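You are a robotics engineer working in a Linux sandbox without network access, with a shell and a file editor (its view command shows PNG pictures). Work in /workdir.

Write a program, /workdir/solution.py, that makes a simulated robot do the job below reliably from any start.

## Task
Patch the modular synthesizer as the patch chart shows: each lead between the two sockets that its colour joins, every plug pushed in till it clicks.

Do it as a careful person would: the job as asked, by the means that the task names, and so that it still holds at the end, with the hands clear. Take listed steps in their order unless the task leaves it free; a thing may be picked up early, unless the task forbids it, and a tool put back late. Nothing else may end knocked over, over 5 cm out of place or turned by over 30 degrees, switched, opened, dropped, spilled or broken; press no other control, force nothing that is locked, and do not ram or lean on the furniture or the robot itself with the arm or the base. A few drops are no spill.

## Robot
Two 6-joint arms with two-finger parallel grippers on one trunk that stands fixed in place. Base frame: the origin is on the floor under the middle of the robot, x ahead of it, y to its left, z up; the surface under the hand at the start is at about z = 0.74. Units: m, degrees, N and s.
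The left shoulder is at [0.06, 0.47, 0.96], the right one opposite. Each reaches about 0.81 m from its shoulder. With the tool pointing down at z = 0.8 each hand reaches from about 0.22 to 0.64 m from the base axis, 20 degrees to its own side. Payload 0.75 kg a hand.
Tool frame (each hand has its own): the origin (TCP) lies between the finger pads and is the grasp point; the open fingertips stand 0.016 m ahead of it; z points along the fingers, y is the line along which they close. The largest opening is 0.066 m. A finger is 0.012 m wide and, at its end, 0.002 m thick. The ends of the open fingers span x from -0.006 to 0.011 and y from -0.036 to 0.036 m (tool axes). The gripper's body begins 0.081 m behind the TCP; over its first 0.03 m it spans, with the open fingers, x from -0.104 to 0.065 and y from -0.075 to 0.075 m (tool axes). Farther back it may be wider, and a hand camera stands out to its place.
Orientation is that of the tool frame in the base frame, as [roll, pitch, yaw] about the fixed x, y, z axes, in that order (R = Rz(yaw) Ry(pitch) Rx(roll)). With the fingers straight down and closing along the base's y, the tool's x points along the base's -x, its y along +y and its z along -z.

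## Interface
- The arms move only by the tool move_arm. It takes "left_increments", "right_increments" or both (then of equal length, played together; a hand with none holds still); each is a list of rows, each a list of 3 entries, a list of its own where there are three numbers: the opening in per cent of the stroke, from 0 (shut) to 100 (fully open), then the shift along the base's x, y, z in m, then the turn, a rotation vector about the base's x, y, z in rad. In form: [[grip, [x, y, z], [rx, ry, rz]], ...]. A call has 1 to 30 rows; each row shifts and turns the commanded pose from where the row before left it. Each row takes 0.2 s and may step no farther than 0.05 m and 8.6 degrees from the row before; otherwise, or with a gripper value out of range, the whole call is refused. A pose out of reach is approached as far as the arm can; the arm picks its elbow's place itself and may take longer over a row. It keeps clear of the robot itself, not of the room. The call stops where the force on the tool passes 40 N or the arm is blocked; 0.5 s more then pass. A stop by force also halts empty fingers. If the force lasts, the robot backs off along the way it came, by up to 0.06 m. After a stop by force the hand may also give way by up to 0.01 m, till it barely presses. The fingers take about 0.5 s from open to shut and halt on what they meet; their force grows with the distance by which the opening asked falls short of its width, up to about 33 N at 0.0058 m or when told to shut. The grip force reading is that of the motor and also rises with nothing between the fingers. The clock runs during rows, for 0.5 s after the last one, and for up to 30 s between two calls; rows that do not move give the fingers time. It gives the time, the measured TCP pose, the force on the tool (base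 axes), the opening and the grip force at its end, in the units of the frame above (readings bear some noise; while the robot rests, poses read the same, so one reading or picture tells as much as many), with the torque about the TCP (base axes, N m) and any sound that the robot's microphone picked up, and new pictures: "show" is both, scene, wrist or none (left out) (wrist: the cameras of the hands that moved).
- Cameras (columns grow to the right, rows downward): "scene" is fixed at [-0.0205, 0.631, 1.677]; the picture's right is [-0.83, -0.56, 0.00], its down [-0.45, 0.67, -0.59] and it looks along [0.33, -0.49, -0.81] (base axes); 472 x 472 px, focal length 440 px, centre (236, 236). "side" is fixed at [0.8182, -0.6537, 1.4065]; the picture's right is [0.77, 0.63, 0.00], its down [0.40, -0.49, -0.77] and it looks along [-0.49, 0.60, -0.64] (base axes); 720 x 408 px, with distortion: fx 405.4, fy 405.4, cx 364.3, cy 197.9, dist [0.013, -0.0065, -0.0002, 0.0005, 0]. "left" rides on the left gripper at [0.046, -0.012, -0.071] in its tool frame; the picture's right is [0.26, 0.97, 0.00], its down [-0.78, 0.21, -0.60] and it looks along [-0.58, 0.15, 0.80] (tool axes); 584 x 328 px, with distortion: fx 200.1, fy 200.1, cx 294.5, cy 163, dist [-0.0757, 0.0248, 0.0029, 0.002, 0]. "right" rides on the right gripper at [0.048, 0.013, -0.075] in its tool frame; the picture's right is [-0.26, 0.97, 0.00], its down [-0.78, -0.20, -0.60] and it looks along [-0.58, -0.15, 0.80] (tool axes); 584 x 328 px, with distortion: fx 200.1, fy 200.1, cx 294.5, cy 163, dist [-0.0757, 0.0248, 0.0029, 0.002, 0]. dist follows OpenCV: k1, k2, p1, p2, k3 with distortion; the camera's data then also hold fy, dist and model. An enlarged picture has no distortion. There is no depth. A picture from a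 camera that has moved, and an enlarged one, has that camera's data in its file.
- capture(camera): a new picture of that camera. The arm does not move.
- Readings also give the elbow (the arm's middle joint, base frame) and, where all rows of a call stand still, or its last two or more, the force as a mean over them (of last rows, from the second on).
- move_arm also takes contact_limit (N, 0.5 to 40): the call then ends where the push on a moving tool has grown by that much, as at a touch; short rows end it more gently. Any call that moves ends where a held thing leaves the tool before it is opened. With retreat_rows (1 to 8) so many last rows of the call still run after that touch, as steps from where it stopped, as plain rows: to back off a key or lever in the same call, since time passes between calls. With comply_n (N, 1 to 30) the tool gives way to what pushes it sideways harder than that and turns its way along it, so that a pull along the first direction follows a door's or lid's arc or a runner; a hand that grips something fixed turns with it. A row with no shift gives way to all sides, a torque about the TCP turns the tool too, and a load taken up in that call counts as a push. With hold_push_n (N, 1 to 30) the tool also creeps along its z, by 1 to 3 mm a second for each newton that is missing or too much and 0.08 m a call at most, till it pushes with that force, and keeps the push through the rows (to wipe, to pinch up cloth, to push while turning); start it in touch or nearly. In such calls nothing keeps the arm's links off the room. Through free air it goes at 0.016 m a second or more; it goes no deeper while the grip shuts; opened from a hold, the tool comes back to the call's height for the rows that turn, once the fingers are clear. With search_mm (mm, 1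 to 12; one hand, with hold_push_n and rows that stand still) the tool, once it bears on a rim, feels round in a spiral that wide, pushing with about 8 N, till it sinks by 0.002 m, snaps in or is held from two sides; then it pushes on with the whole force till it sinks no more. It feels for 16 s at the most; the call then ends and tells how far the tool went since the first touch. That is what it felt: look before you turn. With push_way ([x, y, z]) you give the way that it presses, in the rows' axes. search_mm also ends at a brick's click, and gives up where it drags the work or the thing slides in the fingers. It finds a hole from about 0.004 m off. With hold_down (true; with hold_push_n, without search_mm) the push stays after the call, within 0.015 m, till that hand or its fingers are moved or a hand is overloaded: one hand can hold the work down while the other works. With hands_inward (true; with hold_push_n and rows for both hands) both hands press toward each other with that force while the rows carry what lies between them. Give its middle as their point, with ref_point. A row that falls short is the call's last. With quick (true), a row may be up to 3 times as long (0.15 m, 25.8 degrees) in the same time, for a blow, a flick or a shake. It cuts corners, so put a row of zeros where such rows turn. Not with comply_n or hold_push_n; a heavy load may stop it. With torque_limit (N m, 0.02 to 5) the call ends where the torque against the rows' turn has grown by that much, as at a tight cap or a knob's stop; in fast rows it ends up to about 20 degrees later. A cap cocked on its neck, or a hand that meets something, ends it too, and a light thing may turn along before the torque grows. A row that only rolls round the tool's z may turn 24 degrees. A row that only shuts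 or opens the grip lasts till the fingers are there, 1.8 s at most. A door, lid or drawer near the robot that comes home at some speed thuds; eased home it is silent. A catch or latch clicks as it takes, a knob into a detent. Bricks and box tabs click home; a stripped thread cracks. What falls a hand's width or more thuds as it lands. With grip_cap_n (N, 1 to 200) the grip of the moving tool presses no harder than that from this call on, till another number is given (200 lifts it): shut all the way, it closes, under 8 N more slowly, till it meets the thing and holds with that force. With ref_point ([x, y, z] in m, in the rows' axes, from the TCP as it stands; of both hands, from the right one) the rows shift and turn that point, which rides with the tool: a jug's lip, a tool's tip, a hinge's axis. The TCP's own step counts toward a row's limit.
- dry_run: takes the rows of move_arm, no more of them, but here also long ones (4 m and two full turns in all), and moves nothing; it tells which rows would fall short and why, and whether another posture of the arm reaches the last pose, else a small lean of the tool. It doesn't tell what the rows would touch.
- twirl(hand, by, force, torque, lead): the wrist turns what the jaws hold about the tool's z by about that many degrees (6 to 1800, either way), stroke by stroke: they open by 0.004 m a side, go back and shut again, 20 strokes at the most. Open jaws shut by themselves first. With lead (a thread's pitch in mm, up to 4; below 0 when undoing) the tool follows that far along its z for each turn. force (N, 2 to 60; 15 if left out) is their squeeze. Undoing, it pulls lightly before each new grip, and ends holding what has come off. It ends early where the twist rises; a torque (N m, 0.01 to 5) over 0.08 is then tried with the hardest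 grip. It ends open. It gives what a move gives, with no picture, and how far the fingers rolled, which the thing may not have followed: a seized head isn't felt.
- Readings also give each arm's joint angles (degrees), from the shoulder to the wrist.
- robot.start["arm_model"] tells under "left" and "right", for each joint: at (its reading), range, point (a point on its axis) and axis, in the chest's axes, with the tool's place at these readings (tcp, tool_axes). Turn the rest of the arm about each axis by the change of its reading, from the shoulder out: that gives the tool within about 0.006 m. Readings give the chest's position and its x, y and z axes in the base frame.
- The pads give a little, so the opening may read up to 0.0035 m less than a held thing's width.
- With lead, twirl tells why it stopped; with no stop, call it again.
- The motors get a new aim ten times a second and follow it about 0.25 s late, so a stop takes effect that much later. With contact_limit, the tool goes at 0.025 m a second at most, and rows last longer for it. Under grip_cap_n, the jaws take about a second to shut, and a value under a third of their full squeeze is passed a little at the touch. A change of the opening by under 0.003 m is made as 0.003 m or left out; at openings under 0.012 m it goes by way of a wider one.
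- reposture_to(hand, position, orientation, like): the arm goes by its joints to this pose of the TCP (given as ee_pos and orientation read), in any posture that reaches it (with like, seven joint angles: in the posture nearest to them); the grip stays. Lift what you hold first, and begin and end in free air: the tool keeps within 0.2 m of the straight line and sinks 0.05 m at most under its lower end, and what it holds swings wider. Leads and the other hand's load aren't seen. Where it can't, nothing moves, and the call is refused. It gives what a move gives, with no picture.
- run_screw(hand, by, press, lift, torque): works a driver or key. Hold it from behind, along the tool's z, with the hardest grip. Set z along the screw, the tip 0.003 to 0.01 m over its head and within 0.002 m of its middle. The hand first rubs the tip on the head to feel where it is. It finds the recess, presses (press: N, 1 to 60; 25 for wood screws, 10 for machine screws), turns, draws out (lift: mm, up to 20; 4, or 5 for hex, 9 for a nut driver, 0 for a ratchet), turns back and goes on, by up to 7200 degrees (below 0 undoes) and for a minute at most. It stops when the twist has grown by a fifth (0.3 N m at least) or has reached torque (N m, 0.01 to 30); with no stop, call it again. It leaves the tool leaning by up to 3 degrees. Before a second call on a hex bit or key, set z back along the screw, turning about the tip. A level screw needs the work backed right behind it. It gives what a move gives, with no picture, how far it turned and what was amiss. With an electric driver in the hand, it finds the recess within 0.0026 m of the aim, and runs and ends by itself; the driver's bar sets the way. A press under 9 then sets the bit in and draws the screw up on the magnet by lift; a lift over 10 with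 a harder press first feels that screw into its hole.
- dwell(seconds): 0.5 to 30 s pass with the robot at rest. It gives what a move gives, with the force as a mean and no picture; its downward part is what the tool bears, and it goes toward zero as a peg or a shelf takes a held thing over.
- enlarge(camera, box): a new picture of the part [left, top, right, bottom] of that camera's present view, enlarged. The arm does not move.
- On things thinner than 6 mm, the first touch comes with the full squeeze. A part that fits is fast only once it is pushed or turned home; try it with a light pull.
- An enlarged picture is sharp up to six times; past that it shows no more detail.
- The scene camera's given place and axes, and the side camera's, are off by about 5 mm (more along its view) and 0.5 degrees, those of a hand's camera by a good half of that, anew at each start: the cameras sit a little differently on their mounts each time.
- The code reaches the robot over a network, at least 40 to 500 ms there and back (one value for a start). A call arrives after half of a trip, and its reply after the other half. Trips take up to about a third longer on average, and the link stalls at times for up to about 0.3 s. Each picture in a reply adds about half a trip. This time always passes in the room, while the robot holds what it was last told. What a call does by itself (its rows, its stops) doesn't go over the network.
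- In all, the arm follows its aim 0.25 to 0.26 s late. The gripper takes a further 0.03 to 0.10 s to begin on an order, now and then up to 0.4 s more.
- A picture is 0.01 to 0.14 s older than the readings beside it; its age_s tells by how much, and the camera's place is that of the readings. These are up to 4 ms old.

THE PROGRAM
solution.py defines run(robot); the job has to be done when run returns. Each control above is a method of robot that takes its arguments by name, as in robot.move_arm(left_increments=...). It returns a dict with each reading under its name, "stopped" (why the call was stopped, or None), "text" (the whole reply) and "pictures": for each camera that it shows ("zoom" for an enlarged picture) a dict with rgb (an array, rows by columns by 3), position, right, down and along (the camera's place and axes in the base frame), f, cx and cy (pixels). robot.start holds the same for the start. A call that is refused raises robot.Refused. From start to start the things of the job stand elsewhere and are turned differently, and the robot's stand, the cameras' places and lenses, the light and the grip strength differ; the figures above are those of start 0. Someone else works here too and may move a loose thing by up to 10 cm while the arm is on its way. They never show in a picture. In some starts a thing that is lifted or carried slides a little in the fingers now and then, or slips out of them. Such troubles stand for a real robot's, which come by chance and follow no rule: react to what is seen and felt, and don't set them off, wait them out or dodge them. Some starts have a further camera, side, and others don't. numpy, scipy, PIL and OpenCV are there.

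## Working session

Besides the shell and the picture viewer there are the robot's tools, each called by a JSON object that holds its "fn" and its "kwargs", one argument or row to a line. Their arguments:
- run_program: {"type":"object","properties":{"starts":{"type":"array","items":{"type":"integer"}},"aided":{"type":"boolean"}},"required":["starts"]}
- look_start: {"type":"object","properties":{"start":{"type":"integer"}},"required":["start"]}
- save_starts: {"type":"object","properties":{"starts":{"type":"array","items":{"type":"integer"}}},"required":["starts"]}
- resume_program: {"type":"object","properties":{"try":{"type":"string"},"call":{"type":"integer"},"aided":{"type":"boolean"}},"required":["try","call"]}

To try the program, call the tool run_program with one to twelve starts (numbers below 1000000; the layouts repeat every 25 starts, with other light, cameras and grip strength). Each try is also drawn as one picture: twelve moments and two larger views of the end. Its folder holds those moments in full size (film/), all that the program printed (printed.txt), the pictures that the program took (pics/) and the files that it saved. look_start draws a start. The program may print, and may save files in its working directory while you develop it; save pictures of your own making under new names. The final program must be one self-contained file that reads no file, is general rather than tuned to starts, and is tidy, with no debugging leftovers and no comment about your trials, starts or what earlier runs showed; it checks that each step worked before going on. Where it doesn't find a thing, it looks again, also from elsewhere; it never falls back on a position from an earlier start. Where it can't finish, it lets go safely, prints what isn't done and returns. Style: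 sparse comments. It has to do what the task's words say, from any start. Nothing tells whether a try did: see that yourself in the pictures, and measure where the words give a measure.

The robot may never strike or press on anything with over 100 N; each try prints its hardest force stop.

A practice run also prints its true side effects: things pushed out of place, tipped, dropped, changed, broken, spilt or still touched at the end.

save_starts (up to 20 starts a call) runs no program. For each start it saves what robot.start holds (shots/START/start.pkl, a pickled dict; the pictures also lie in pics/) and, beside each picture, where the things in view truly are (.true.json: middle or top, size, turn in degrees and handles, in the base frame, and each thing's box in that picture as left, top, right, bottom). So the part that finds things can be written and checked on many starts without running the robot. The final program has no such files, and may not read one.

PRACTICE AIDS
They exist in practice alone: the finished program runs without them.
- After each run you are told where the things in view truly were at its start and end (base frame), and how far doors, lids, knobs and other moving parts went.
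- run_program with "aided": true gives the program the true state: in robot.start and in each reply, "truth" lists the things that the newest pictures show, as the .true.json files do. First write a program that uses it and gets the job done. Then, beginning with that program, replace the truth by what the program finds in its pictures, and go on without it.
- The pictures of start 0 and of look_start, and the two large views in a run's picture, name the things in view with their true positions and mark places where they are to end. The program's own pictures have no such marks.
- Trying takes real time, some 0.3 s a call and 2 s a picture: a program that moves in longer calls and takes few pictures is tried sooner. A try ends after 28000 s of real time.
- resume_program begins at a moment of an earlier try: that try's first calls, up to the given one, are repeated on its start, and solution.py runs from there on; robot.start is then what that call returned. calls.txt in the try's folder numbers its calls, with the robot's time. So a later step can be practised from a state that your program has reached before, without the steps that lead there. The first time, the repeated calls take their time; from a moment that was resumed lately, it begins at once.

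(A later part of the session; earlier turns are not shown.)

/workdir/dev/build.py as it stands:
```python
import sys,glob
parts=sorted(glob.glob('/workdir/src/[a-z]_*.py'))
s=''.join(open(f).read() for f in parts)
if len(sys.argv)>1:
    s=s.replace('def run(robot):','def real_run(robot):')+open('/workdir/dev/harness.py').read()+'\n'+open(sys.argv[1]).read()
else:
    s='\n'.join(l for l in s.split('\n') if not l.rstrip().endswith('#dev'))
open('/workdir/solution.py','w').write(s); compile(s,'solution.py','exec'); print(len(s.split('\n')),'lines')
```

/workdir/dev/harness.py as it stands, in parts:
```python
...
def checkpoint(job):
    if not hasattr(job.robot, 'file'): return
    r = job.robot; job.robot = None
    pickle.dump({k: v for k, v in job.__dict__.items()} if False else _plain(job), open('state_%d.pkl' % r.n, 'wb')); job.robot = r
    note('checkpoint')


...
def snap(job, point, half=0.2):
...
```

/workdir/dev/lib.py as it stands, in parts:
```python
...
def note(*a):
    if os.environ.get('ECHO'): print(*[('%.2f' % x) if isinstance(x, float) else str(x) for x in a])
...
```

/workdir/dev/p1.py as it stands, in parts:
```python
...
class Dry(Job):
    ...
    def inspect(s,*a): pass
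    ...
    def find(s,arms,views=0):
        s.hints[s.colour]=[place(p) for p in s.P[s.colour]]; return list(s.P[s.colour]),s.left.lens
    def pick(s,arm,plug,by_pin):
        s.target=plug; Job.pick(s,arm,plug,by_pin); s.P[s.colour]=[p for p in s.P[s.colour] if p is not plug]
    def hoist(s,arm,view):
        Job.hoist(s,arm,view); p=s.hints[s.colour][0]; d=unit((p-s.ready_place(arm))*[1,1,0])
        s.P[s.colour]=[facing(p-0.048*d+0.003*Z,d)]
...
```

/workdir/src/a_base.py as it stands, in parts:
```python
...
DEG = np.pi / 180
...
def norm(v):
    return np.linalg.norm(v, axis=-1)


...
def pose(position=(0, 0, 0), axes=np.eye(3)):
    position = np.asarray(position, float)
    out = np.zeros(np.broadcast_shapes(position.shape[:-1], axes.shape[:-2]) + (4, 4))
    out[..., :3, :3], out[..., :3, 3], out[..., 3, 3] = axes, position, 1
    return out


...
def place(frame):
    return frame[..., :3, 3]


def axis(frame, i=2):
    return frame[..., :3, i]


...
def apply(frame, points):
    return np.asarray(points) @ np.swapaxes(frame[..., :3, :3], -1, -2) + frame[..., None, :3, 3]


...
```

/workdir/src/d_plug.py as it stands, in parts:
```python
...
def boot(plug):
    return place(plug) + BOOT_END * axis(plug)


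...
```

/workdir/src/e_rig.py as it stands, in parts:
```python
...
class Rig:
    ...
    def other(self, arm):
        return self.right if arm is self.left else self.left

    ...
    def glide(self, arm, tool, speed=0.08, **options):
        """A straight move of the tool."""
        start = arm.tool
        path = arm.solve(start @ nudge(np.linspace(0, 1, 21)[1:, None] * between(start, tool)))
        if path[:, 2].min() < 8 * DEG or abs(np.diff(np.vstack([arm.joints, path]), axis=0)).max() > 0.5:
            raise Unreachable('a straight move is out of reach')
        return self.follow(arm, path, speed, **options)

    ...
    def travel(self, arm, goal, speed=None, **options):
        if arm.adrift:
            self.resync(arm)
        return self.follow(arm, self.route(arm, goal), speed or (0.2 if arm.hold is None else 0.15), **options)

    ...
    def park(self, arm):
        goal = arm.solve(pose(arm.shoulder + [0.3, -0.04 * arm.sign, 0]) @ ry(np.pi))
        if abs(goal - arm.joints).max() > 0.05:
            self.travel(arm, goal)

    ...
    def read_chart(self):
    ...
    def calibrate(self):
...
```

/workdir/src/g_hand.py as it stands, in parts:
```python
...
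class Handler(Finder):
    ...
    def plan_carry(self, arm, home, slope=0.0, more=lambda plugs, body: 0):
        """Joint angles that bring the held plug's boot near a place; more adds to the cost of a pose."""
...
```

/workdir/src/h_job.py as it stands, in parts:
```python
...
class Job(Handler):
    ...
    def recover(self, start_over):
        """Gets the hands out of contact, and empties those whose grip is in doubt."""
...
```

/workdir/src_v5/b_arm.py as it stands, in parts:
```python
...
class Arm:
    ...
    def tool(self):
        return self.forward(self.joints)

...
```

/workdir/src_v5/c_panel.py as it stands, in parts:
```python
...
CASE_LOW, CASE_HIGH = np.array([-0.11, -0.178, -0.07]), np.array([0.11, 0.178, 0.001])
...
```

View /workdir/view/m1.png

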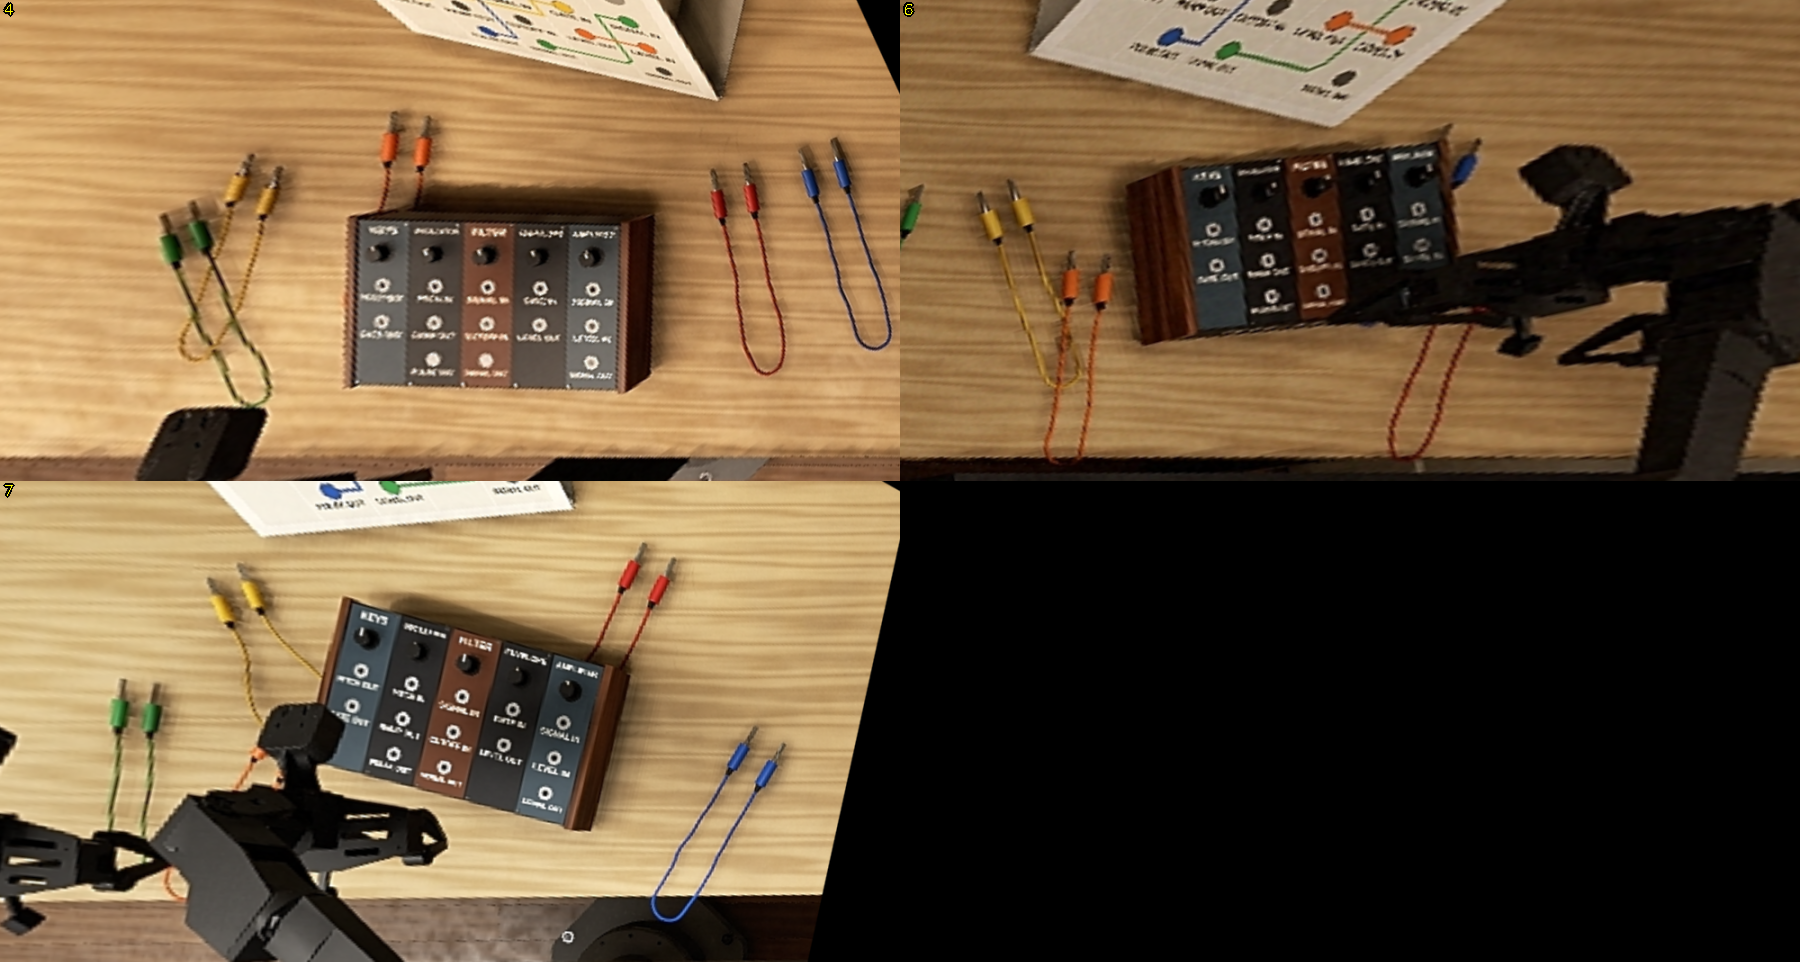

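```bash
cd /workdir; export OMP_NUM_THREADS=1; cp -r src src_v6; cat > dev/x15.py <<'E'
def experiment(robot):
    start=int(os.getcwd().split('start')[-1]); lay=start%25; var=start//25
    J=Job(robot); J.calibrate(); J.patch=J.read_chart()
    J.colour={4:'orange',6:'blue',7:'red'}[lay]
    plugs,view=J.find(J.arms,14)
    side=np.sign((place(plugs[0])-place(J.panel))@axis(J.panel,1)); arm=J.left if side>0 else J.right
    plugs.sort(key=lambda p:-side*place(p)@axis(J.panel,1))
    inner,slant,high=[(0,0,0.02),(0,25,0.02),(0,0,0.09),(1,0,0.02),(1,25,0.09)][var]
    plug=plugs[-inner]
    note('VAR',inner,slant,high,len(plugs),place(plug)*1000)
    J.park(J.other(arm))
    try: J.pick(arm,plug,True)
    except Failed as e:
        note('TROUBLE',e); J.recover(False); J.pick(arm,plugs[inner-1],True)
    checkpoint(J)
    way=side*axis(J.panel,1)*np.cos(slant*DEG)+axis(J.panel,0)*np.sin(slant*DEG)
    corner=apply(J.panel,[[CASE_HIGH[0],side*CASE_HIGH[1],high]])[0]
    try:
        for reach in (0.1,0.17,0.24,0.31,0.38,0.45):
            if reach<0.15: J.travel(arm,J.plan_carry(arm,corner+reach*way,more=lambda p,_:5*norm(axis(p)-way)**2),0.06)
            else: J.glide(arm,pose(0.07*way)@arm.tool,0.06)
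            note('TOW',reach,boot(arm.tool@arm.hold)*1000,arm.wrench[:3],arm.opening*1000)
            snap(J,corner+0.1*way,0.35)
    except Failed as e:
        note('TROUBLE',e); snap(J,corner+0.1*way,0.35); J.recover(False)
    try:
        J.inspect(arm); J.hoist(arm,view); note('HOISTED'); snap(J,corner+0.1*way,0.5)
    except Failed as e:
        note('TROUBLE',e); snap(J,corner+0.1*way,0.35)
    robot.capture(camera='scene')
E
python3 dev/build.py dev/x15.py
```

```text
1984 lines
```

{"fn": "run_program", "kwargs": {
  "starts": [4,79,6,31,56,81,106,7,32,57,82,107],
  "aided": true
}}

```text
start 4: the program ran to its end; ended at 146 s after 57 calls; force stops 0; side effects: ms orange lead a is still touched; picture: runs/021_start4/film.png
truly, at the start (base frame, m): red synthesizer lead middle [0.423, -0.407, 0.743]; red synthesizer plug middle [0.563, -0.357, 0.747], turned 101.0 degrees; red synthesizer plug middle [0.571, -0.401, 0.747], turned 101.0 degrees; yellow synthesizer lead middle [0.438, 0.31, 0.743]; yellow synthesizer plug middle [0.584, 0.279, 0.747], turned 68.0 degrees; yellow synthesizer plug middle [0.567, 0.239, 0.747], turned 71.0 degrees; blue synthesizer lead middle [0.457, -0.542, 0.743]; blue synthesizer plug middle [0.591, -0.478, 0.747], turned 107.0 degrees; blue synthesizer plug middle [0.604, -0.52, 0.747], turned 107.0 degrees; green synthesizer lead middle [0.374, 0.301, 0.744]; green synthesizer plug middle [0.502, 0.373, 0.748], turned 106.0 degrees; green synthesizer plug middle [0.52, 0.334, 0.747], turned 108.0 degrees; orange synthesizer lead middle [0.494, 0.094, 0.743]; orange synthesizer plug middle [0.639, 0.079, 0.747], turned 82.0 degrees; orange synthesizer plug middle [0.633, 0.035, 0.747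], turned 82.0 degrees; modular amplifier knob middle [0.495, -0.227, 0.807], turned to -0.0 degrees (shut -135.0, open 135.0)
truly, at the end (base frame, m): red synthesizer lead middle [0.423, -0.407, 0.743]; red synthesizer plug middle [0.563, -0.357, 0.747], turned 101.0 degrees; red synthesizer plug middle [0.571, -0.401, 0.747], turned 101.0 degrees; yellow synthesizer lead middle [0.438, 0.311, 0.743]; yellow synthesizer plug middle [0.584, 0.28, 0.747], turned 69.0 degrees; yellow synthesizer plug middle [0.572, 0.266, 0.747], turned 86.0 degrees; blue synthesizer lead middle [0.457, -0.542, 0.743]; blue synthesizer plug middle [0.591, -0.478, 0.747], turned 107.0 degrees; blue synthesizer plug middle [0.604, -0.52, 0.747], turned 107.0 degrees; green synthesizer lead middle [0.374, 0.301, 0.744]; green synthesizer plug middle [0.502, 0.372, 0.748], turned 106.0 degrees; green synthesizer plug middle [0.518, 0.337, 0.747], turned 113.0 degrees; orange synthesizer lead middle [0.464, 0.235, 1.048]; orange synthesizer plug middle [0.509, 0.197, 1.282], turned 78.0 degrees; orange synthesizer plug middle [0.471, 0.243, 0.789], turned -106.0 degrees; modular amplifier knob middle [0.495, -0.227, 0.807], turned to -0.0 degrees (shut -135.0, open 135.0)
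truly, parts that move: modular amplifier knob turns from -135 (shut) to 135 (open) degrees: -0 at the start, -0 to -0 on the way, -0 at the end; modular keys knob turns from -135 (shut) to 135 (open) degrees: -0 at the start, -0 to -0 on the way, -0 at the end; modular oscillator knob turns from -135 (shut) to 135 (open) degrees: -0 at the start, -0 to -0 on the way, -0 at the end; modular envelope knob turns from -135 (shut) to 135 (open) degrees: -0 at the start, -0 to -0 on the way, -0 at the end

start 79: the program ran to its end; ended at 189 s after 61 calls; force stops 0; side effects: ms orange lead a is still touched; picture: runs/021_start79/film.png
truly, at the start (base frame, m): red synthesizer lead middle [0.423, -0.407, 0.743]; red synthesizer plug middle [0.563, -0.357, 0.747], turned 101.0 degrees; red synthesizer plug middle [0.571, -0.401, 0.747], turned 101.0 degrees; yellow synthesizer lead middle [0.438, 0.31, 0.743]; yellow synthesizer plug middle [0.584, 0.279, 0.747], turned 68.0 degrees; yellow synthesizer plug middle [0.567, 0.239, 0.747], turned 71.0 degrees; blue synthesizer lead middle [0.457, -0.542, 0.743]; blue synthesizer plug middle [0.591, -0.478, 0.747], turned 107.0 degrees; blue synthesizer plug middle [0.604, -0.52, 0.747], turned 107.0 degrees; green synthesizer lead middle [0.374, 0.301, 0.744]; green synthesizer plug middle [0.502, 0.373, 0.748], turned 106.0 degrees; green synthesizer plug middle [0.52, 0.334, 0.747], turned 108.0 degrees; orange synthesizer lead middle [0.494, 0.094, 0.743]; orange synthesizer plug middle [0.639, 0.079, 0.747], turned 82.0 degrees; orange synthesizer plug middle [0.633, 0.035, 0.747], turned 82.0 degrees; modular keys knob middle [0.5, 0.037, 0.807], turned to -0.0 degrees (shut -135.0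, open 135.0)
truly, at the end (base frame, m): red synthesizer lead middle [0.423, -0.407, 0.743]; red synthesizer plug middle [0.563, -0.357, 0.747], turned 101.0 degrees; red synthesizer plug middle [0.571, -0.401, 0.747], turned 101.0 degrees; yellow synthesizer lead middle [0.438, 0.312, 0.743]; yellow synthesizer plug middle [0.583, 0.28, 0.748], turned 64.0 degrees; yellow synthesizer plug middle [0.569, 0.245, 0.748], turned 72.0 degrees; blue synthesizer lead middle [0.457, -0.542, 0.743]; blue synthesizer plug middle [0.591, -0.478, 0.747], turned 107.0 degrees; blue synthesizer plug middle [0.604, -0.52, 0.747], turned 107.0 degrees; green synthesizer lead middle [0.374, 0.301, 0.744]; green synthesizer plug middle [0.502, 0.372, 0.748], turned 106.0 degrees; green synthesizer plug middle [0.52, 0.334, 0.747], turned 108.0 degrees; orange synthesizer lead middle [0.464, 0.256, 1.048]; orange synthesizer plug middle [0.511, 0.203, 1.279], turned 79.0 degrees; orange synthesizer plug middle [0.471, 0.283, 0.79], turned -105.0 degrees; modular amplifier knob middle [0.495, -0.227, 0.807], turned to -0.0 degrees (shut -135.0, open 135.0)
truly, parts that move: modular keys knob turns from -135 (shut) to 135 (open) degrees: -0 at the start, -0 to -0 on the way, -0 at the end; modular envelope knob turns from -135 (shut) to 135 (open) degrees: -0 at the start, -0 to -0 on the way, -0 at the end; modular amplifier knob turns from -135 (shut) to 135 (open) degrees: -0 at the start, -0 to -0 on the way, -0 at the end; modular oscillator knob turns from -135 (shut) to 135 (open) degrees: -0 at the start, -0 to -0 on the way, -0 at the end

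start 6: the program ran to its end; ended at 145 s after 52 calls; force stops 0; side effects: ms blue lead b is still touched; ms blue lead b does not stay where it was left; picture: runs/021_start6/film.png
truly, at the start (base frame, m): red synthesizer lead middle [0.3, -0.117, 0.743]; red synthesizer plug middle [0.445, -0.148, 0.747], turned 69.0 degrees; red synthesizer plug middle [0.429, -0.189, 0.747], turned 69.0 degrees; yellow synthesizer lead middle [0.401, 0.402, 0.743]; yellow synthesizer plug middle [0.529, 0.477, 0.747], turned 112.0 degrees; yellow synthesizer plug middle [0.546, 0.436, 0.747], turned 112.0 degrees; blue synthesizer lead middle [0.481, -0.075, 0.743]; blue synthesizer plug middle [0.621, -0.124, 0.747], turned 63.0 degrees; blue synthesizer plug middle [0.601, -0.163, 0.747], turned 63.0 degrees; green synthesizer lead middle [0.406, 0.649, 0.743]; green synthesizer plug middle [0.552, 0.621, 0.747], turned 70.0 degrees; green synthesizer plug middle [0.537, 0.579, 0.747], turned 70.0 degrees; orange synthesizer lead middle [0.3, 0.361, 0.744]; orange synthesizer plug middle [0.449, 0.368, 0.748], turned 86.0 degrees; orange synthesizer plug middle [0.444, 0.324, 0.747], turned 84.0 degrees; modular synthesizer middle [0.482, 0.107, 0.771], turned -84.0 degrees
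truly, at the end (base frame, m): red synthesizer lead middle [0.3, -0.117, 0.743]; red synthesizer plug middle [0.445, -0.148, 0.748], turned 69.0 degrees; red synthesizer plug middle [0.429, -0.189, 0.747], turned 69.0 degrees; yellow synthesizer lead middle [0.401, 0.402, 0.743]; yellow synthesizer plug middle [0.529, 0.477, 0.747], turned 112.0 degrees; yellow synthesizer plug middle [0.546, 0.436, 0.747], turned 112.0 degrees; blue synthesizer lead middle [0.483, -0.106, 0.813]; blue synthesizer plug middle [0.525, -0.097, 0.747], turned 48.0 degrees; blue synthesizer plug middle [0.608, -0.206, 0.985], turned 68.0 degrees; green synthesizer lead middle [0.406, 0.649, 0.743]; green synthesizer plug middle [0.552, 0.621, 0.747], turned 70.0 degrees; green synthesizer plug middle [0.537, 0.579, 0.747], turned 70.0 degrees; orange synthesizer lead middle [0.3, 0.361, 0.744]; orange synthesizer plug middle [0.449, 0.368, 0.748], turned 86.0 degrees; orange synthesizer plug middle [0.444, 0.324, 0.747], turned 84.0 degrees; modular keys knob middle [0.532, 0.244, 0.807], turned to 0.0 degrees (shut -135.0, open 135.0)
truly, parts that move: modular keys knob turns from -135 (shut) to 135 (open) degrees: -0 at the start, -0 to -0 on the way, 0 at the end; modular oscillator knob turns from -135 (shut) to 135 (open) degrees: -0 at the start, -0 to -0 on the way, -0 at the end; modular envelope knob turns from -135 (shut) to 135 (open) degrees: -0 at the start, -0 to -0 on the way, -0 at the end; modular amplifier knob turns from -135 (shut) to 135 (open) degrees: -0 at the start, -0 to -0 on the way, 0 at the end

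start 31: the program ran to its end; ended at 134 s after 48 calls; force stops 1, the hardest at 40 N; side effects: ms blue lead b is still touched; picture: runs/021_start31/film.png
truly, at the start (base frame, m): red synthesizer lead middle [0.3, -0.117, 0.743]; red synthesizer plug middle [0.445, -0.148, 0.747], turned 69.0 degrees; red synthesizer plug middle [0.429, -0.189, 0.747], turned 69.0 degrees; yellow synthesizer lead middle [0.401, 0.402, 0.743]; yellow synthesizer plug middle [0.529, 0.477, 0.747], turned 112.0 degrees; yellow synthesizer plug middle [0.546, 0.436, 0.747], turned 112.0 degrees; blue synthesizer lead middle [0.481, -0.075, 0.743]; blue synthesizer plug middle [0.621, -0.124, 0.747], turned 63.0 degrees; blue synthesizer plug middle [0.601, -0.163, 0.747], turned 63.0 degrees; green synthesizer lead middle [0.406, 0.649, 0.743]; green synthesizer plug middle [0.552, 0.621, 0.747], turned 70.0 degrees; green synthesizer plug middle [0.537, 0.579, 0.747], turned 70.0 degrees; orange synthesizer lead middle [0.3, 0.361, 0.744]; orange synthesizer plug middle [0.449, 0.368, 0.748], turned 86.0 degrees; orange synthesizer plug middle [0.444, 0.324, 0.747], turned 84.0 degrees; modular synthesizer middle [0.482, 0.107, 0.771], turned -84.0 degrees
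truly, at the end (base frame, m): red synthesizer lead middle [0.3, -0.117, 0.743]; red synthesizer plug middle [0.445, -0.148, 0.747], turned 69.0 degrees; red synthesizer plug middle [0.429, -0.189, 0.747], turned 69.0 degrees; yellow synthesizer lead middle [0.401, 0.402, 0.743]; yellow synthesizer plug middle [0.529, 0.477, 0.747], turned 112.0 degrees; yellow synthesizer plug middle [0.546, 0.436, 0.747], turned 112.0 degrees; blue synthesizer lead middle [0.503, -0.074, 0.775]; blue synthesizer plug middle [0.578, -0.086, 0.747], turned 61.0 degrees; blue synthesizer plug middle [0.664, -0.147, 0.883], turned 46.0 degrees; green synthesizer lead middle [0.406, 0.649, 0.743]; green synthesizer plug middle [0.552, 0.621, 0.747], turned 70.0 degrees; green synthesizer plug middle [0.537, 0.579, 0.747], turned 70.0 degrees; orange synthesizer lead middle [0.3, 0.361, 0.744]; orange synthesizer plug middle [0.449, 0.368, 0.748], turned 86.0 degrees; orange synthesizer plug middle [0.444, 0.324, 0.747], turned 84.0 degrees; modular amplifier knob middle [0.558, -0.018, 0.807], turned to -0.0 degrees (shut -135.0, open 135.0)
truly, parts that move: modular keys knob turns from -135 (shut) to 135 (open) degrees: -0 at the start, -0 to -0 on the way, -0 at the end; modular oscillator knob turns from -135 (shut) to 135 (open) degrees: -0 at the start, -0 to -0 on the way, -0 at the end; modular envelope knob turns from -135 (shut) to 135 (open) degrees: -0 at the start, -0 to -0 on the way, -0 at the end; modular amplifier knob turns from -135 (shut) to 135 (open) degrees: -0 at the start, -0 to -0 on the way, -0 at the end

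start 56: the program ran to its end; ended at 155 s after 52 calls; force stops 0; side effects: none; picture: runs/021_start56/film.png
truly, at the start (base frame, m): red synthesizer lead middle [0.3, -0.117, 0.743]; red synthesizer plug middle [0.445, -0.148, 0.747], turned 69.0 degrees; red synthesizer plug middle [0.429, -0.189, 0.747], turned 69.0 degrees; yellow synthesizer lead middle [0.401, 0.402, 0.743]; yellow synthesizer plug middle [0.529, 0.477, 0.747], turned 112.0 degrees; yellow synthesizer plug middle [0.546, 0.436, 0.747], turned 112.0 degrees; blue synthesizer lead middle [0.481, -0.075, 0.743]; blue synthesizer plug middle [0.621, -0.124, 0.747], turned 63.0 degrees; blue synthesizer plug middle [0.601, -0.163, 0.747], turned 63.0 degrees; green synthesizer lead middle [0.406, 0.649, 0.743]; green synthesizer plug middle [0.552, 0.621, 0.747], turned 70.0 degrees; green synthesizer plug middle [0.537, 0.579, 0.747], turned 70.0 degrees; orange synthesizer lead middle [0.3, 0.361, 0.744]; orange synthesizer plug middle [0.449, 0.368, 0.748], turned 86.0 degrees; orange synthesizer plug middle [0.444, 0.324, 0.747], turned 84.0 degrees; modular synthesizer middle [0.482, 0.107, 0.771], turned -84.0 degrees
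truly, at the end (base frame, m): red synthesizer lead middle [0.3, -0.117, 0.743]; red synthesizer plug middle [0.445, -0.148, 0.747], turned 69.0 degrees; red synthesizer plug middle [0.429, -0.189, 0.747], turned 69.0 degrees; yellow synthesizer lead middle [0.401, 0.402, 0.743]; yellow synthesizer plug middle [0.529, 0.477, 0.747], turned 112.0 degrees; yellow synthesizer plug middle [0.546, 0.436, 0.747], turned 112.0 degrees; blue synthesizer lead middle [0.484, -0.102, 0.744]; blue synthesizer plug middle [0.543, -0.088, 0.747], turned 64.0 degrees; blue synthesizer plug middle [0.632, -0.239, 0.748], turned 17.0 degrees; green synthesizer lead middle [0.406, 0.649, 0.743]; green synthesizer plug middle [0.552, 0.621, 0.747], turned 70.0 degrees; green synthesizer plug middle [0.537, 0.579, 0.747], turned 70.0 degrees; orange synthesizer lead middle [0.3, 0.361, 0.744]; orange synthesizer plug middle [0.449, 0.368, 0.748], turned 86.0 degrees; orange synthesizer plug middle [0.444, 0.324, 0.747], turned 84.0 degrees; modular keys knob middle [0.532, 0.244, 0.807], turned to 0.0 degrees (shut -135.0, open 135.0)
truly, parts that move: modular keys knob turns from -135 (shut) to 135 (open) degrees: -0 at the start, -0 to -0 on the way, 0 at the end; modular oscillator knob turns from -135 (shut) to 135 (open) degrees: -0 at the start, -0 to -0 on the way, -0 at the end; modular envelope knob turns from -135 (shut) to 135 (open) degrees: -0 at the start, -0 to -0 on the way, -0 at the end; modular amplifier knob turns from -135 (shut) to 135 (open) degrees: -0 at the start, -0 to -0 on the way, 0 at the end

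start 81: the program ran to its end; ended at 129 s after 52 calls; force stops 0; side effects: none; picture: runs/021_start81/film.png
truly, at the start (base frame, m): red synthesizer lead middle [0.3, -0.117, 0.743]; red synthesizer plug middle [0.445, -0.148, 0.747], turned 69.0 degrees; red synthesizer plug middle [0.429, -0.189, 0.747], turned 69.0 degrees; yellow synthesizer lead middle [0.401, 0.402, 0.743]; yellow synthesizer plug middle [0.529, 0.477, 0.747], turned 112.0 degrees; yellow synthesizer plug middle [0.546, 0.436, 0.747], turned 112.0 degrees; blue synthesizer lead middle [0.481, -0.075, 0.743]; blue synthesizer plug middle [0.621, -0.124, 0.747], turned 63.0 degrees; blue synthesizer plug middle [0.601, -0.163, 0.747], turned 63.0 degrees; green synthesizer lead middle [0.406, 0.649, 0.743]; green synthesizer plug middle [0.552, 0.621, 0.747], turned 70.0 degrees; green synthesizer plug middle [0.537, 0.579, 0.747], turned 70.0 degrees; orange synthesizer lead middle [0.3, 0.361, 0.744]; orange synthesizer plug middle [0.449, 0.368, 0.748], turned 86.0 degrees; orange synthesizer plug middle [0.444, 0.324, 0.747], turned 84.0 degrees; modular keys knob middle [0.532, 0.244, 0.807], turned to -0.0 degrees (shut -135.0, open 135.0)
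truly, at the end (base frame, m): red synthesizer lead middle [0.299, -0.118, 0.743]; yellow synthesizer lead middle [0.401, 0.402, 0.743]; yellow synthesizer plug middle [0.529, 0.477, 0.747], turned 112.0 degrees; yellow synthesizer plug middle [0.546, 0.436, 0.747], turned 112.0 degrees; blue synthesizer lead middle [0.476, -0.135, 0.754]; blue synthesizer plug middle [0.632, -0.155, 0.748], turned -52.0 degrees; blue synthesizer plug middle [0.415, -0.116, 0.747], turned 19.0 degrees; green synthesizer lead middle [0.406, 0.649, 0.743]; green synthesizer plug middle [0.552, 0.621, 0.747], turned 70.0 degrees; green synthesizer plug middle [0.537, 0.579, 0.747], turned 70.0 degrees; orange synthesizer lead middle [0.3, 0.361, 0.744]; orange synthesizer plug middle [0.449, 0.368, 0.748], turned 86.0 degrees; orange synthesizer plug middle [0.444, 0.324, 0.747], turned 84.0 degrees; modular keys knob middle [0.532, 0.244, 0.807], turned to -0.0 degrees (shut -135.0, open 135.0); modular oscillator knob middle [0.539, 0.179, 0.807], turned to -0.0 degrees (shut -135.0, open 135.0); modular amplifier knob middle [0.558, -0.018, 0.807], turned to -0.0 degrees (shut -135.0, open 135.0)
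truly, parts that move: modular keys knob turns from -135 (shut) to 135 (open) degrees: -0 at the start, -0 to -0 on the way, -0 at the end; modular oscillator knob turns from -135 (shut) to 135 (open) degrees: -0 at the start, -0 to -0 on the way, -0 at the end; modular envelope knob turns from -135 (shut) to 135 (open) degrees: -0 at the start, -0 to -0 on the way, -0 at the end; modular amplifier knob turns from -135 (shut) to 135 (open) degrees: -0 at the start, -0 to -0 on the way, -0 at the end

start 106: the program ran to its end; ended at 126 s after 48 calls; force stops 1, the hardest at 40 N; side effects: ms blue lead a is still touched; picture: runs/021_start106/film.png
truly, at the start (base frame, m): red synthesizer lead middle [0.3, -0.117, 0.743]; red synthesizer plug middle [0.445, -0.148, 0.747], turned 69.0 degrees; red synthesizer plug middle [0.429, -0.189, 0.747], turned 69.0 degrees; yellow synthesizer lead middle [0.401, 0.402, 0.743]; yellow synthesizer plug middle [0.529, 0.477, 0.747], turned 112.0 degrees; yellow synthesizer plug middle [0.546, 0.436, 0.747], turned 112.0 degrees; blue synthesizer lead middle [0.481, -0.075, 0.743]; blue synthesizer plug middle [0.621, -0.124, 0.747], turned 63.0 degrees; blue synthesizer plug middle [0.601, -0.163, 0.747], turned 63.0 degrees; green synthesizer lead middle [0.406, 0.649, 0.743]; green synthesizer plug middle [0.552, 0.621, 0.747], turned 70.0 degrees; green synthesizer plug middle [0.537, 0.579, 0.747], turned 70.0 degrees; orange synthesizer lead middle [0.3, 0.361, 0.744]; orange synthesizer plug middle [0.449, 0.368, 0.748], turned 86.0 degrees; orange synthesizer plug middle [0.444, 0.324, 0.747], turned 84.0 degrees; modular keys knob middle [0.532, 0.244, 0.807], turned to -0.0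 degrees (shut -135.0, open 135.0)
truly, at the end (base frame, m): red synthesizer lead middle [0.3, -0.116, 0.743]; red synthesizer plug middle [0.442, -0.152, 0.747], turned 64.0 degrees; red synthesizer plug middle [0.429, -0.189, 0.747], turned 69.0 degrees; yellow synthesizer lead middle [0.401, 0.402, 0.743]; yellow synthesizer plug middle [0.529, 0.477, 0.747], turned 112.0 degrees; yellow synthesizer plug middle [0.546, 0.436, 0.747], turned 112.0 degrees; blue synthesizer lead middle [0.527, -0.092, 0.806]; blue synthesizer plug middle [0.705, -0.174, 0.959], turned 46.0 degrees; blue synthesizer plug middle [0.436, -0.123, 0.748], turned 39.0 degrees; green synthesizer lead middle [0.406, 0.649, 0.743]; green synthesizer plug middle [0.552, 0.621, 0.747], turned 70.0 degrees; green synthesizer plug middle [0.537, 0.579, 0.747], turned 70.0 degrees; orange synthesizer lead middle [0.3, 0.361, 0.744]; orange synthesizer plug middle [0.449, 0.368, 0.748], turned 86.0 degrees; orange synthesizer plug middle [0.444, 0.324, 0.747], turned 84.0 degrees; modular amplifier knob middle [0.558, -0.018, 0.807], turned to 0.0 degrees (shut -135.0, open 135.0)
truly, parts that move: modular keys knob turns from -135 (shut) to 135 (open) degrees: -0 at the start, -0 to -0 on the way, 0 at the end; modular oscillator knob turns from -135 (shut) to 135 (open) degrees: -0 at the start, -0 to -0 on the way, -0 at the end; modular envelope knob turns from -135 (shut) to 135 (open) degrees: -0 at the start, -0 to -0 on the way, -0 at the end; modular amplifier knob turns from -135 (shut) to 135 (open) degrees: -0 at the start, -0 to -0 on the way, 0 at the end

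start 7: the program ran to its end; ended at 129 s after 51 calls; force stops 0; side effects: none; picture: runs/021_start7/film.png
truly, at the start (base frame, m): red synthesizer lead middle [0.56, -0.203, 0.743]; red synthesizer plug middle [0.7, -0.25, 0.747], turned 63.0 degrees; red synthesizer plug middle [0.68, -0.29, 0.747], turned 63.0 degrees; yellow synthesizer lead middle [0.54, 0.215, 0.745]; yellow synthesizer plug middle [0.657, 0.302, 0.747], turned 114.0 degrees; yellow synthesizer plug middle [0.675, 0.261, 0.747], turned 114.0 degrees; blue synthesizer lead middle [0.319, -0.336, 0.742]; blue synthesizer plug middle [0.455, -0.395, 0.747], turned 59.0 degrees; blue synthesizer plug middle [0.432, -0.432, 0.747], turned 59.0 degrees; green synthesizer lead middle [0.372, 0.435, 0.743]; green synthesizer plug middle [0.521, 0.438, 0.747], turned 83.0 degrees; green synthesizer plug middle [0.515, 0.394, 0.747], turned 83.0 degrees; orange synthesizer lead middle [0.345, 0.312, 0.743]; orange synthesizer plug middle [0.474, 0.239, 0.747], turned 52.0 degrees; orange synthesizer plug middle [0.447, 0.204, 0.747], turned 52.0 degrees; modular synthesizer middle [0.498, -0.048, 0.771], turned -105.0 degrees
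truly, at the end (base frame, m): red synthesizer lead middle [0.495, -0.288, 0.743]; red synthesizer plug middle [0.615, -0.178, 0.748], turned 86.0 degrees; red synthesizer plug middle [0.462, -0.468, 0.748], turned -43.0 degrees; yellow synthesizer lead middle [0.54, 0.215, 0.745]; yellow synthesizer plug middle [0.657, 0.302, 0.747], turned 114.0 degrees; yellow synthesizer plug middle [0.675, 0.261, 0.747], turned 114.0 degrees; blue synthesizer lead middle [0.318, -0.336, 0.742]; blue synthesizer plug middle [0.455, -0.394, 0.748], turned 59.0 degrees; blue synthesizer plug middle [0.432, -0.43, 0.747], turned 61.0 degrees; green synthesizer lead middle [0.372, 0.435, 0.743]; green synthesizer plug middle [0.521, 0.438, 0.747], turned 83.0 degrees; green synthesizer plug middle [0.515, 0.394, 0.747], turned 83.0 degrees; orange synthesizer lead middle [0.345, 0.312, 0.743]; orange synthesizer plug middle [0.474, 0.239, 0.747], turned 52.0 degrees; orange synthesizer plug middle [0.447, 0.204, 0.747], turned 52.0 degrees
truly, parts that move: modular amplifier knob turns from -135 (shut) to 135 (open) degrees: -0 at the start, -0 to -0 on the way, -0 at the end; modular oscillator knob turns from -135 (shut) to 135 (open) degrees: -0 at the start, -0 to -0 on the way, -0 at the end; modular envelope knob turns from -135 (shut) to 135 (open) degrees: -0 at the start, -0 to -0 on the way, -0 at the end; modular keys knob turns from -135 (shut) to 135 (open) degrees: -0 at the start, -0 to -0 on the way, -0 at the end; modular filter knob turns from -135 (shut) to 135 (open) degrees: -0 at the start, -0 to -0 on the way, -0 at the end
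TypeError: 'NoneType' object is not subscriptable

start 32: the program ran to its end; ended at 127 s after 51 calls; force stops 1, the hardest at 40 N; side effects: ms red lead b is still touched; picture: runs/021_start32/film.png
truly, at the start (base frame, m): red synthesizer lead middle [0.56, -0.203, 0.743]; red synthesizer plug middle [0.7, -0.25, 0.747], turned 63.0 degrees; red synthesizer plug middle [0.68, -0.29, 0.747], turned 63.0 degrees; yellow synthesizer lead middle [0.54, 0.215, 0.745]; yellow synthesizer plug middle [0.657, 0.302, 0.747], turned 114.0 degrees; yellow synthesizer plug middle [0.675, 0.261, 0.747], turned 114.0 degrees; blue synthesizer lead middle [0.319, -0.336, 0.742]; blue synthesizer plug middle [0.455, -0.395, 0.747], turned 59.0 degrees; blue synthesizer plug middle [0.432, -0.432, 0.747], turned 59.0 degrees; green synthesizer lead middle [0.372, 0.435, 0.743]; green synthesizer plug middle [0.521, 0.438, 0.747], turned 83.0 degrees; green synthesizer plug middle [0.515, 0.394, 0.747], turned 83.0 degrees; orange synthesizer lead middle [0.345, 0.312, 0.743]; orange synthesizer plug middle [0.474, 0.239, 0.747], turned 52.0 degrees; orange synthesizer plug middle [0.447, 0.204, 0.747], turned 52.0 degrees; modular amplifier knob middle [0.525, -0.192, 0.807], turned to -0.0 degrees (shut -135.0, open 135.0)
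truly, at the end (base frame, m): red synthesizer lead middle [0.584, -0.33, 0.826]; red synthesizer plug middle [0.61, -0.171, 0.748], turned 105.0 degrees; red synthesizer plug middle [0.688, -0.496, 0.983], turned 122.0 degrees; yellow synthesizer lead middle [0.54, 0.215, 0.745]; yellow synthesizer plug middle [0.657, 0.302, 0.747], turned 114.0 degrees; yellow synthesizer plug middle [0.675, 0.261, 0.747], turned 114.0 degrees; blue synthesizer lead middle [0.319, -0.336, 0.742]; blue synthesizer plug middle [0.455, -0.395, 0.747], turned 59.0 degrees; blue synthesizer plug middle [0.432, -0.432, 0.747], turned 59.0 degrees; green synthesizer lead middle [0.372, 0.435, 0.743]; green synthesizer plug middle [0.521, 0.438, 0.747], turned 83.0 degrees; green synthesizer plug middle [0.515, 0.394, 0.747], turned 83.0 degrees; orange synthesizer lead middle [0.345, 0.312, 0.743]; orange synthesizer plug middle [0.474, 0.239, 0.747], turned 52.0 degrees; orange synthesizer plug middle [0.447, 0.204, 0.747], turned 52.0 degrees; modular amplifier knob middle [0.525, -0.192, 0.807], turned to -0.0 degrees (shut -135.0, open 135.0)
truly, parts that move: modular amplifier knob turns from -135 (shut) to 135 (open) degrees: -0 at the start, -0 to -0 on the way, -0 at the end; modular oscillator knob turns from -135 (shut) to 135 (open) degrees: -0 at the start, -0 to -0 on the way, -0 at the end; modular envelope knob turns from -135 (shut) to 135 (open) degrees: -0 at the start, -0 to -0 on the way, -0 at the end; modular keys knob turns from -135 (shut) to 135 (open) degrees: -0 at the start, -0 to -0 on the way, -0 at the end

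start 57: the program ran to its end; ended at 127 s after 51 calls; force stops 0; side effects: none; picture: runs/021_start57/film.png
truly, at the start (base frame, m): red synthesizer lead middle [0.559, -0.203, 0.743]; red synthesizer plug middle [0.7, -0.25, 0.747], turned 63.0 degrees; red synthesizer plug middle [0.68, -0.29, 0.747], turned 63.0 degrees; yellow synthesizer lead middle [0.54, 0.215, 0.745]; yellow synthesizer plug middle [0.658, 0.302, 0.747], turned 114.0 degrees; yellow synthesizer plug middle [0.676, 0.261, 0.747], turned 114.0 degrees; blue synthesizer lead middle [0.318, -0.336, 0.742]; blue synthesizer plug middle [0.455, -0.395, 0.747], turned 59.0 degrees; blue synthesizer plug middle [0.432, -0.432, 0.747], turned 59.0 degrees; green synthesizer lead middle [0.373, 0.435, 0.743]; green synthesizer plug middle [0.521, 0.438, 0.747], turned 83.0 degrees; green synthesizer plug middle [0.515, 0.394, 0.747], turned 83.0 degrees; orange synthesizer lead middle [0.345, 0.312, 0.743]; orange synthesizer plug middle [0.474, 0.239, 0.747], turned 52.0 degrees; orange synthesizer plug middle [0.447, 0.204, 0.747], turned 52.0 degrees; modular amplifier knob middle [0.525, -0.192, 0.807], turned to -0.0 degrees (shut -135.0, open 135.0)
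truly, at the end (base frame, m): red synthesizer lead middle [0.56, -0.258, 0.754]; red synthesizer plug middle [0.609, -0.181, 0.748], turned 93.0 degrees; red synthesizer plug middle [0.521, -0.372, 0.748], turned 161.0 degrees; yellow synthesizer lead middle [0.54, 0.215, 0.745]; yellow synthesizer plug middle [0.658, 0.302, 0.747], turned 114.0 degrees; yellow synthesizer plug middle [0.676, 0.261, 0.747], turned 114.0 degrees; blue synthesizer lead middle [0.318, -0.336, 0.742]; blue synthesizer plug middle [0.455, -0.395, 0.747], turned 59.0 degrees; blue synthesizer plug middle [0.432, -0.432, 0.747], turned 59.0 degrees; green synthesizer lead middle [0.373, 0.435, 0.743]; green synthesizer plug middle [0.521, 0.438, 0.747], turned 83.0 degrees; green synthesizer plug middle [0.515, 0.394, 0.747], turned 83.0 degrees; orange synthesizer lead middle [0.345, 0.312, 0.743]; orange synthesizer plug middle [0.474, 0.239, 0.747], turned 52.0 degrees; orange synthesizer plug middle [0.447, 0.204, 0.747], turned 52.0 degrees
truly, parts that move: modular amplifier knob turns from -135 (shut) to 135 (open) degrees: -0 at the start, -0 to -0 on the way, -0 at the end; modular oscillator knob turns from -135 (shut) to 135 (open) degrees: -0 at the start, -0 to -0 on the way, -0 at the end; modular envelope knob turns from -135 (shut) to 135 (open) degrees: -0 at the start, -0 to -0 on the way, -0 at the end; modular keys knob turns from -135 (shut) to 135 (open) degrees: -0 at the start, -0 to -0 on the way, -0 at the end

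start 82: the program ran to its end; ended at 131 s after 51 calls; force stops 0; side effects: none; picture: runs/021_start82/film.png
truly, at the start (base frame, m): red synthesizer lead middle [0.559, -0.203, 0.743]; red synthesizer plug middle [0.7, -0.25, 0.747], turned 63.0 degrees; red synthesizer plug middle [0.68, -0.29, 0.747], turned 63.0 degrees; yellow synthesizer lead middle [0.54, 0.215, 0.745]; yellow synthesizer plug middle [0.658, 0.302, 0.747], turned 114.0 degrees; yellow synthesizer plug middle [0.676, 0.261, 0.747], turned 114.0 degrees; blue synthesizer lead middle [0.318, -0.336, 0.742]; blue synthesizer plug middle [0.455, -0.395, 0.747], turned 59.0 degrees; blue synthesizer plug middle [0.432, -0.432, 0.747], turned 59.0 degrees; green synthesizer lead middle [0.373, 0.435, 0.743]; green synthesizer plug middle [0.521, 0.438, 0.747], turned 83.0 degrees; green synthesizer plug middle [0.515, 0.394, 0.747], turned 83.0 degrees; orange synthesizer lead middle [0.345, 0.312, 0.743]; orange synthesizer plug middle [0.474, 0.239, 0.747], turned 52.0 degrees; orange synthesizer plug middle [0.447, 0.204, 0.747], turned 52.0 degrees; modular synthesizer middle [0.498, -0.049, 0.771], turned -105.0 degrees
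truly, at the end (base frame, m): red synthesizer lead middle [0.569, -0.233, 0.743]; red synthesizer plug middle [0.495, -0.408, 0.748], turned -42.0 degrees; red synthesizer plug middle [0.46, -0.26, 0.748], turned -33.0 degrees; yellow synthesizer lead middle [0.54, 0.215, 0.745]; yellow synthesizer plug middle [0.658, 0.302, 0.747], turned 114.0 degrees; yellow synthesizer plug middle [0.676, 0.261, 0.747], turned 114.0 degrees; blue synthesizer lead middle [0.316, -0.338, 0.742]; blue synthesizer plug middle [0.458, -0.384, 0.748], turned 70.0 degrees; blue synthesizer plug middle [0.431, -0.43, 0.748], turned 59.0 degrees; green synthesizer lead middle [0.373, 0.435, 0.743]; green synthesizer plug middle [0.521, 0.438, 0.747], turned 83.0 degrees; green synthesizer plug middle [0.515, 0.394, 0.747], turned 83.0 degrees; orange synthesizer lead middle [0.345, 0.312, 0.743]; orange synthesizer plug middle [0.474, 0.239, 0.747], turned 52.0 degrees; orange synthesizer plug middle [0.447, 0.204, 0.747], turned 52.0 degrees
truly, parts that move: modular amplifier knob turns from -135 (shut) to 135 (open) degrees: -0 at the start, -0 to -0 on the way, -0 at the end; modular keys knob turns from -135 (shut) to 135 (open) degrees: -0 at the start, -0 to -0 on the way, -0 at the end; modular oscillator knob turns from -135 (shut) to 135 (open) degrees: -0 at the start, -0 to -0 on the way, -0 at the end; modular envelope knob turns from -135 (shut) to 135 (open) degrees: -0 at the start, -0 to -0 on the way, -0 at the end
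TypeError: 'NoneType' object is not subscriptable

start 107: the program ran to its end; ended at 139 s after 54 calls; force stops 1, the hardest at 40 N; side effects: ms red lead a is still touched; picture: runs/021_start107/film.png
truly, at the start (base frame, m): red synthesizer lead middle [0.56, -0.203, 0.743]; red synthesizer plug middle [0.7, -0.25, 0.747], turned 63.0 degrees; red synthesizer plug middle [0.68, -0.29, 0.747], turned 63.0 degrees; yellow synthesizer lead middle [0.54, 0.215, 0.745]; yellow synthesizer plug middle [0.657, 0.302, 0.747], turned 114.0 degrees; yellow synthesizer plug middle [0.675, 0.261, 0.747], turned 114.0 degrees; blue synthesizer lead middle [0.319, -0.336, 0.742]; blue synthesizer plug middle [0.455, -0.395, 0.747], turned 59.0 degrees; blue synthesizer plug middle [0.432, -0.432, 0.747], turned 59.0 degrees; green synthesizer lead middle [0.372, 0.435, 0.743]; green synthesizer plug middle [0.521, 0.438, 0.747], turned 83.0 degrees; green synthesizer plug middle [0.515, 0.394, 0.747], turned 83.0 degrees; orange synthesizer lead middle [0.345, 0.312, 0.743]; orange synthesizer plug middle [0.474, 0.239, 0.747], turned 52.0 degrees; orange synthesizer plug middle [0.447, 0.204, 0.747], turned 52.0 degrees; modular amplifier knob middle [0.525, -0.192, 0.807], turned to -0.0 degrees (shut -135.0, open 135.0)
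truly, at the end (base frame, m): red synthesizer lead middle [0.589, -0.309, 0.829]; red synthesizer plug middle [0.676, -0.468, 1.0], turned 124.0 degrees; red synthesizer plug middle [0.472, -0.264, 0.747], turned -29.0 degrees; yellow synthesizer lead middle [0.54, 0.215, 0.745]; yellow synthesizer plug middle [0.657, 0.302, 0.747], turned 114.0 degrees; yellow synthesizer plug middle [0.675, 0.261, 0.747], turned 114.0 degrees; blue synthesizer lead middle [0.319, -0.336, 0.742]; blue synthesizer plug middle [0.455, -0.395, 0.747], turned 59.0 degrees; blue synthesizer plug middle [0.432, -0.432, 0.747], turned 59.0 degrees; green synthesizer lead middle [0.372, 0.435, 0.743]; green synthesizer plug middle [0.521, 0.438, 0.747], turned 83.0 degrees; green synthesizer plug middle [0.515, 0.394, 0.747], turned 83.0 degrees; orange synthesizer lead middle [0.345, 0.312, 0.743]; orange synthesizer plug middle [0.474, 0.239, 0.747], turned 52.0 degrees; orange synthesizer plug middle [0.447, 0.204, 0.747], turned 52.0 degrees; modular amplifier knob middle [0.525, -0.192, 0.807], turned to 0.0 degrees (shut -135.0, open 135.0)
truly, parts that move: modular amplifier knob turns from -135 (shut) to 135 (open) degrees: -0 at the start, -0 to -0 on the way, 0 at the end; modular oscillator knob turns from -135 (shut) to 135 (open) degrees: -0 at the start, -0 to -0 on the way, -0 at the end; modular envelope knob turns from -135 (shut) to 135 (open) degrees: -0 at the start, -0 to -0 on the way, -0 at the end; modular keys knob turns from -135 (shut) to 135 (open) degrees: -0 at the start, -0 to -0 on the way, -0 at the end
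```

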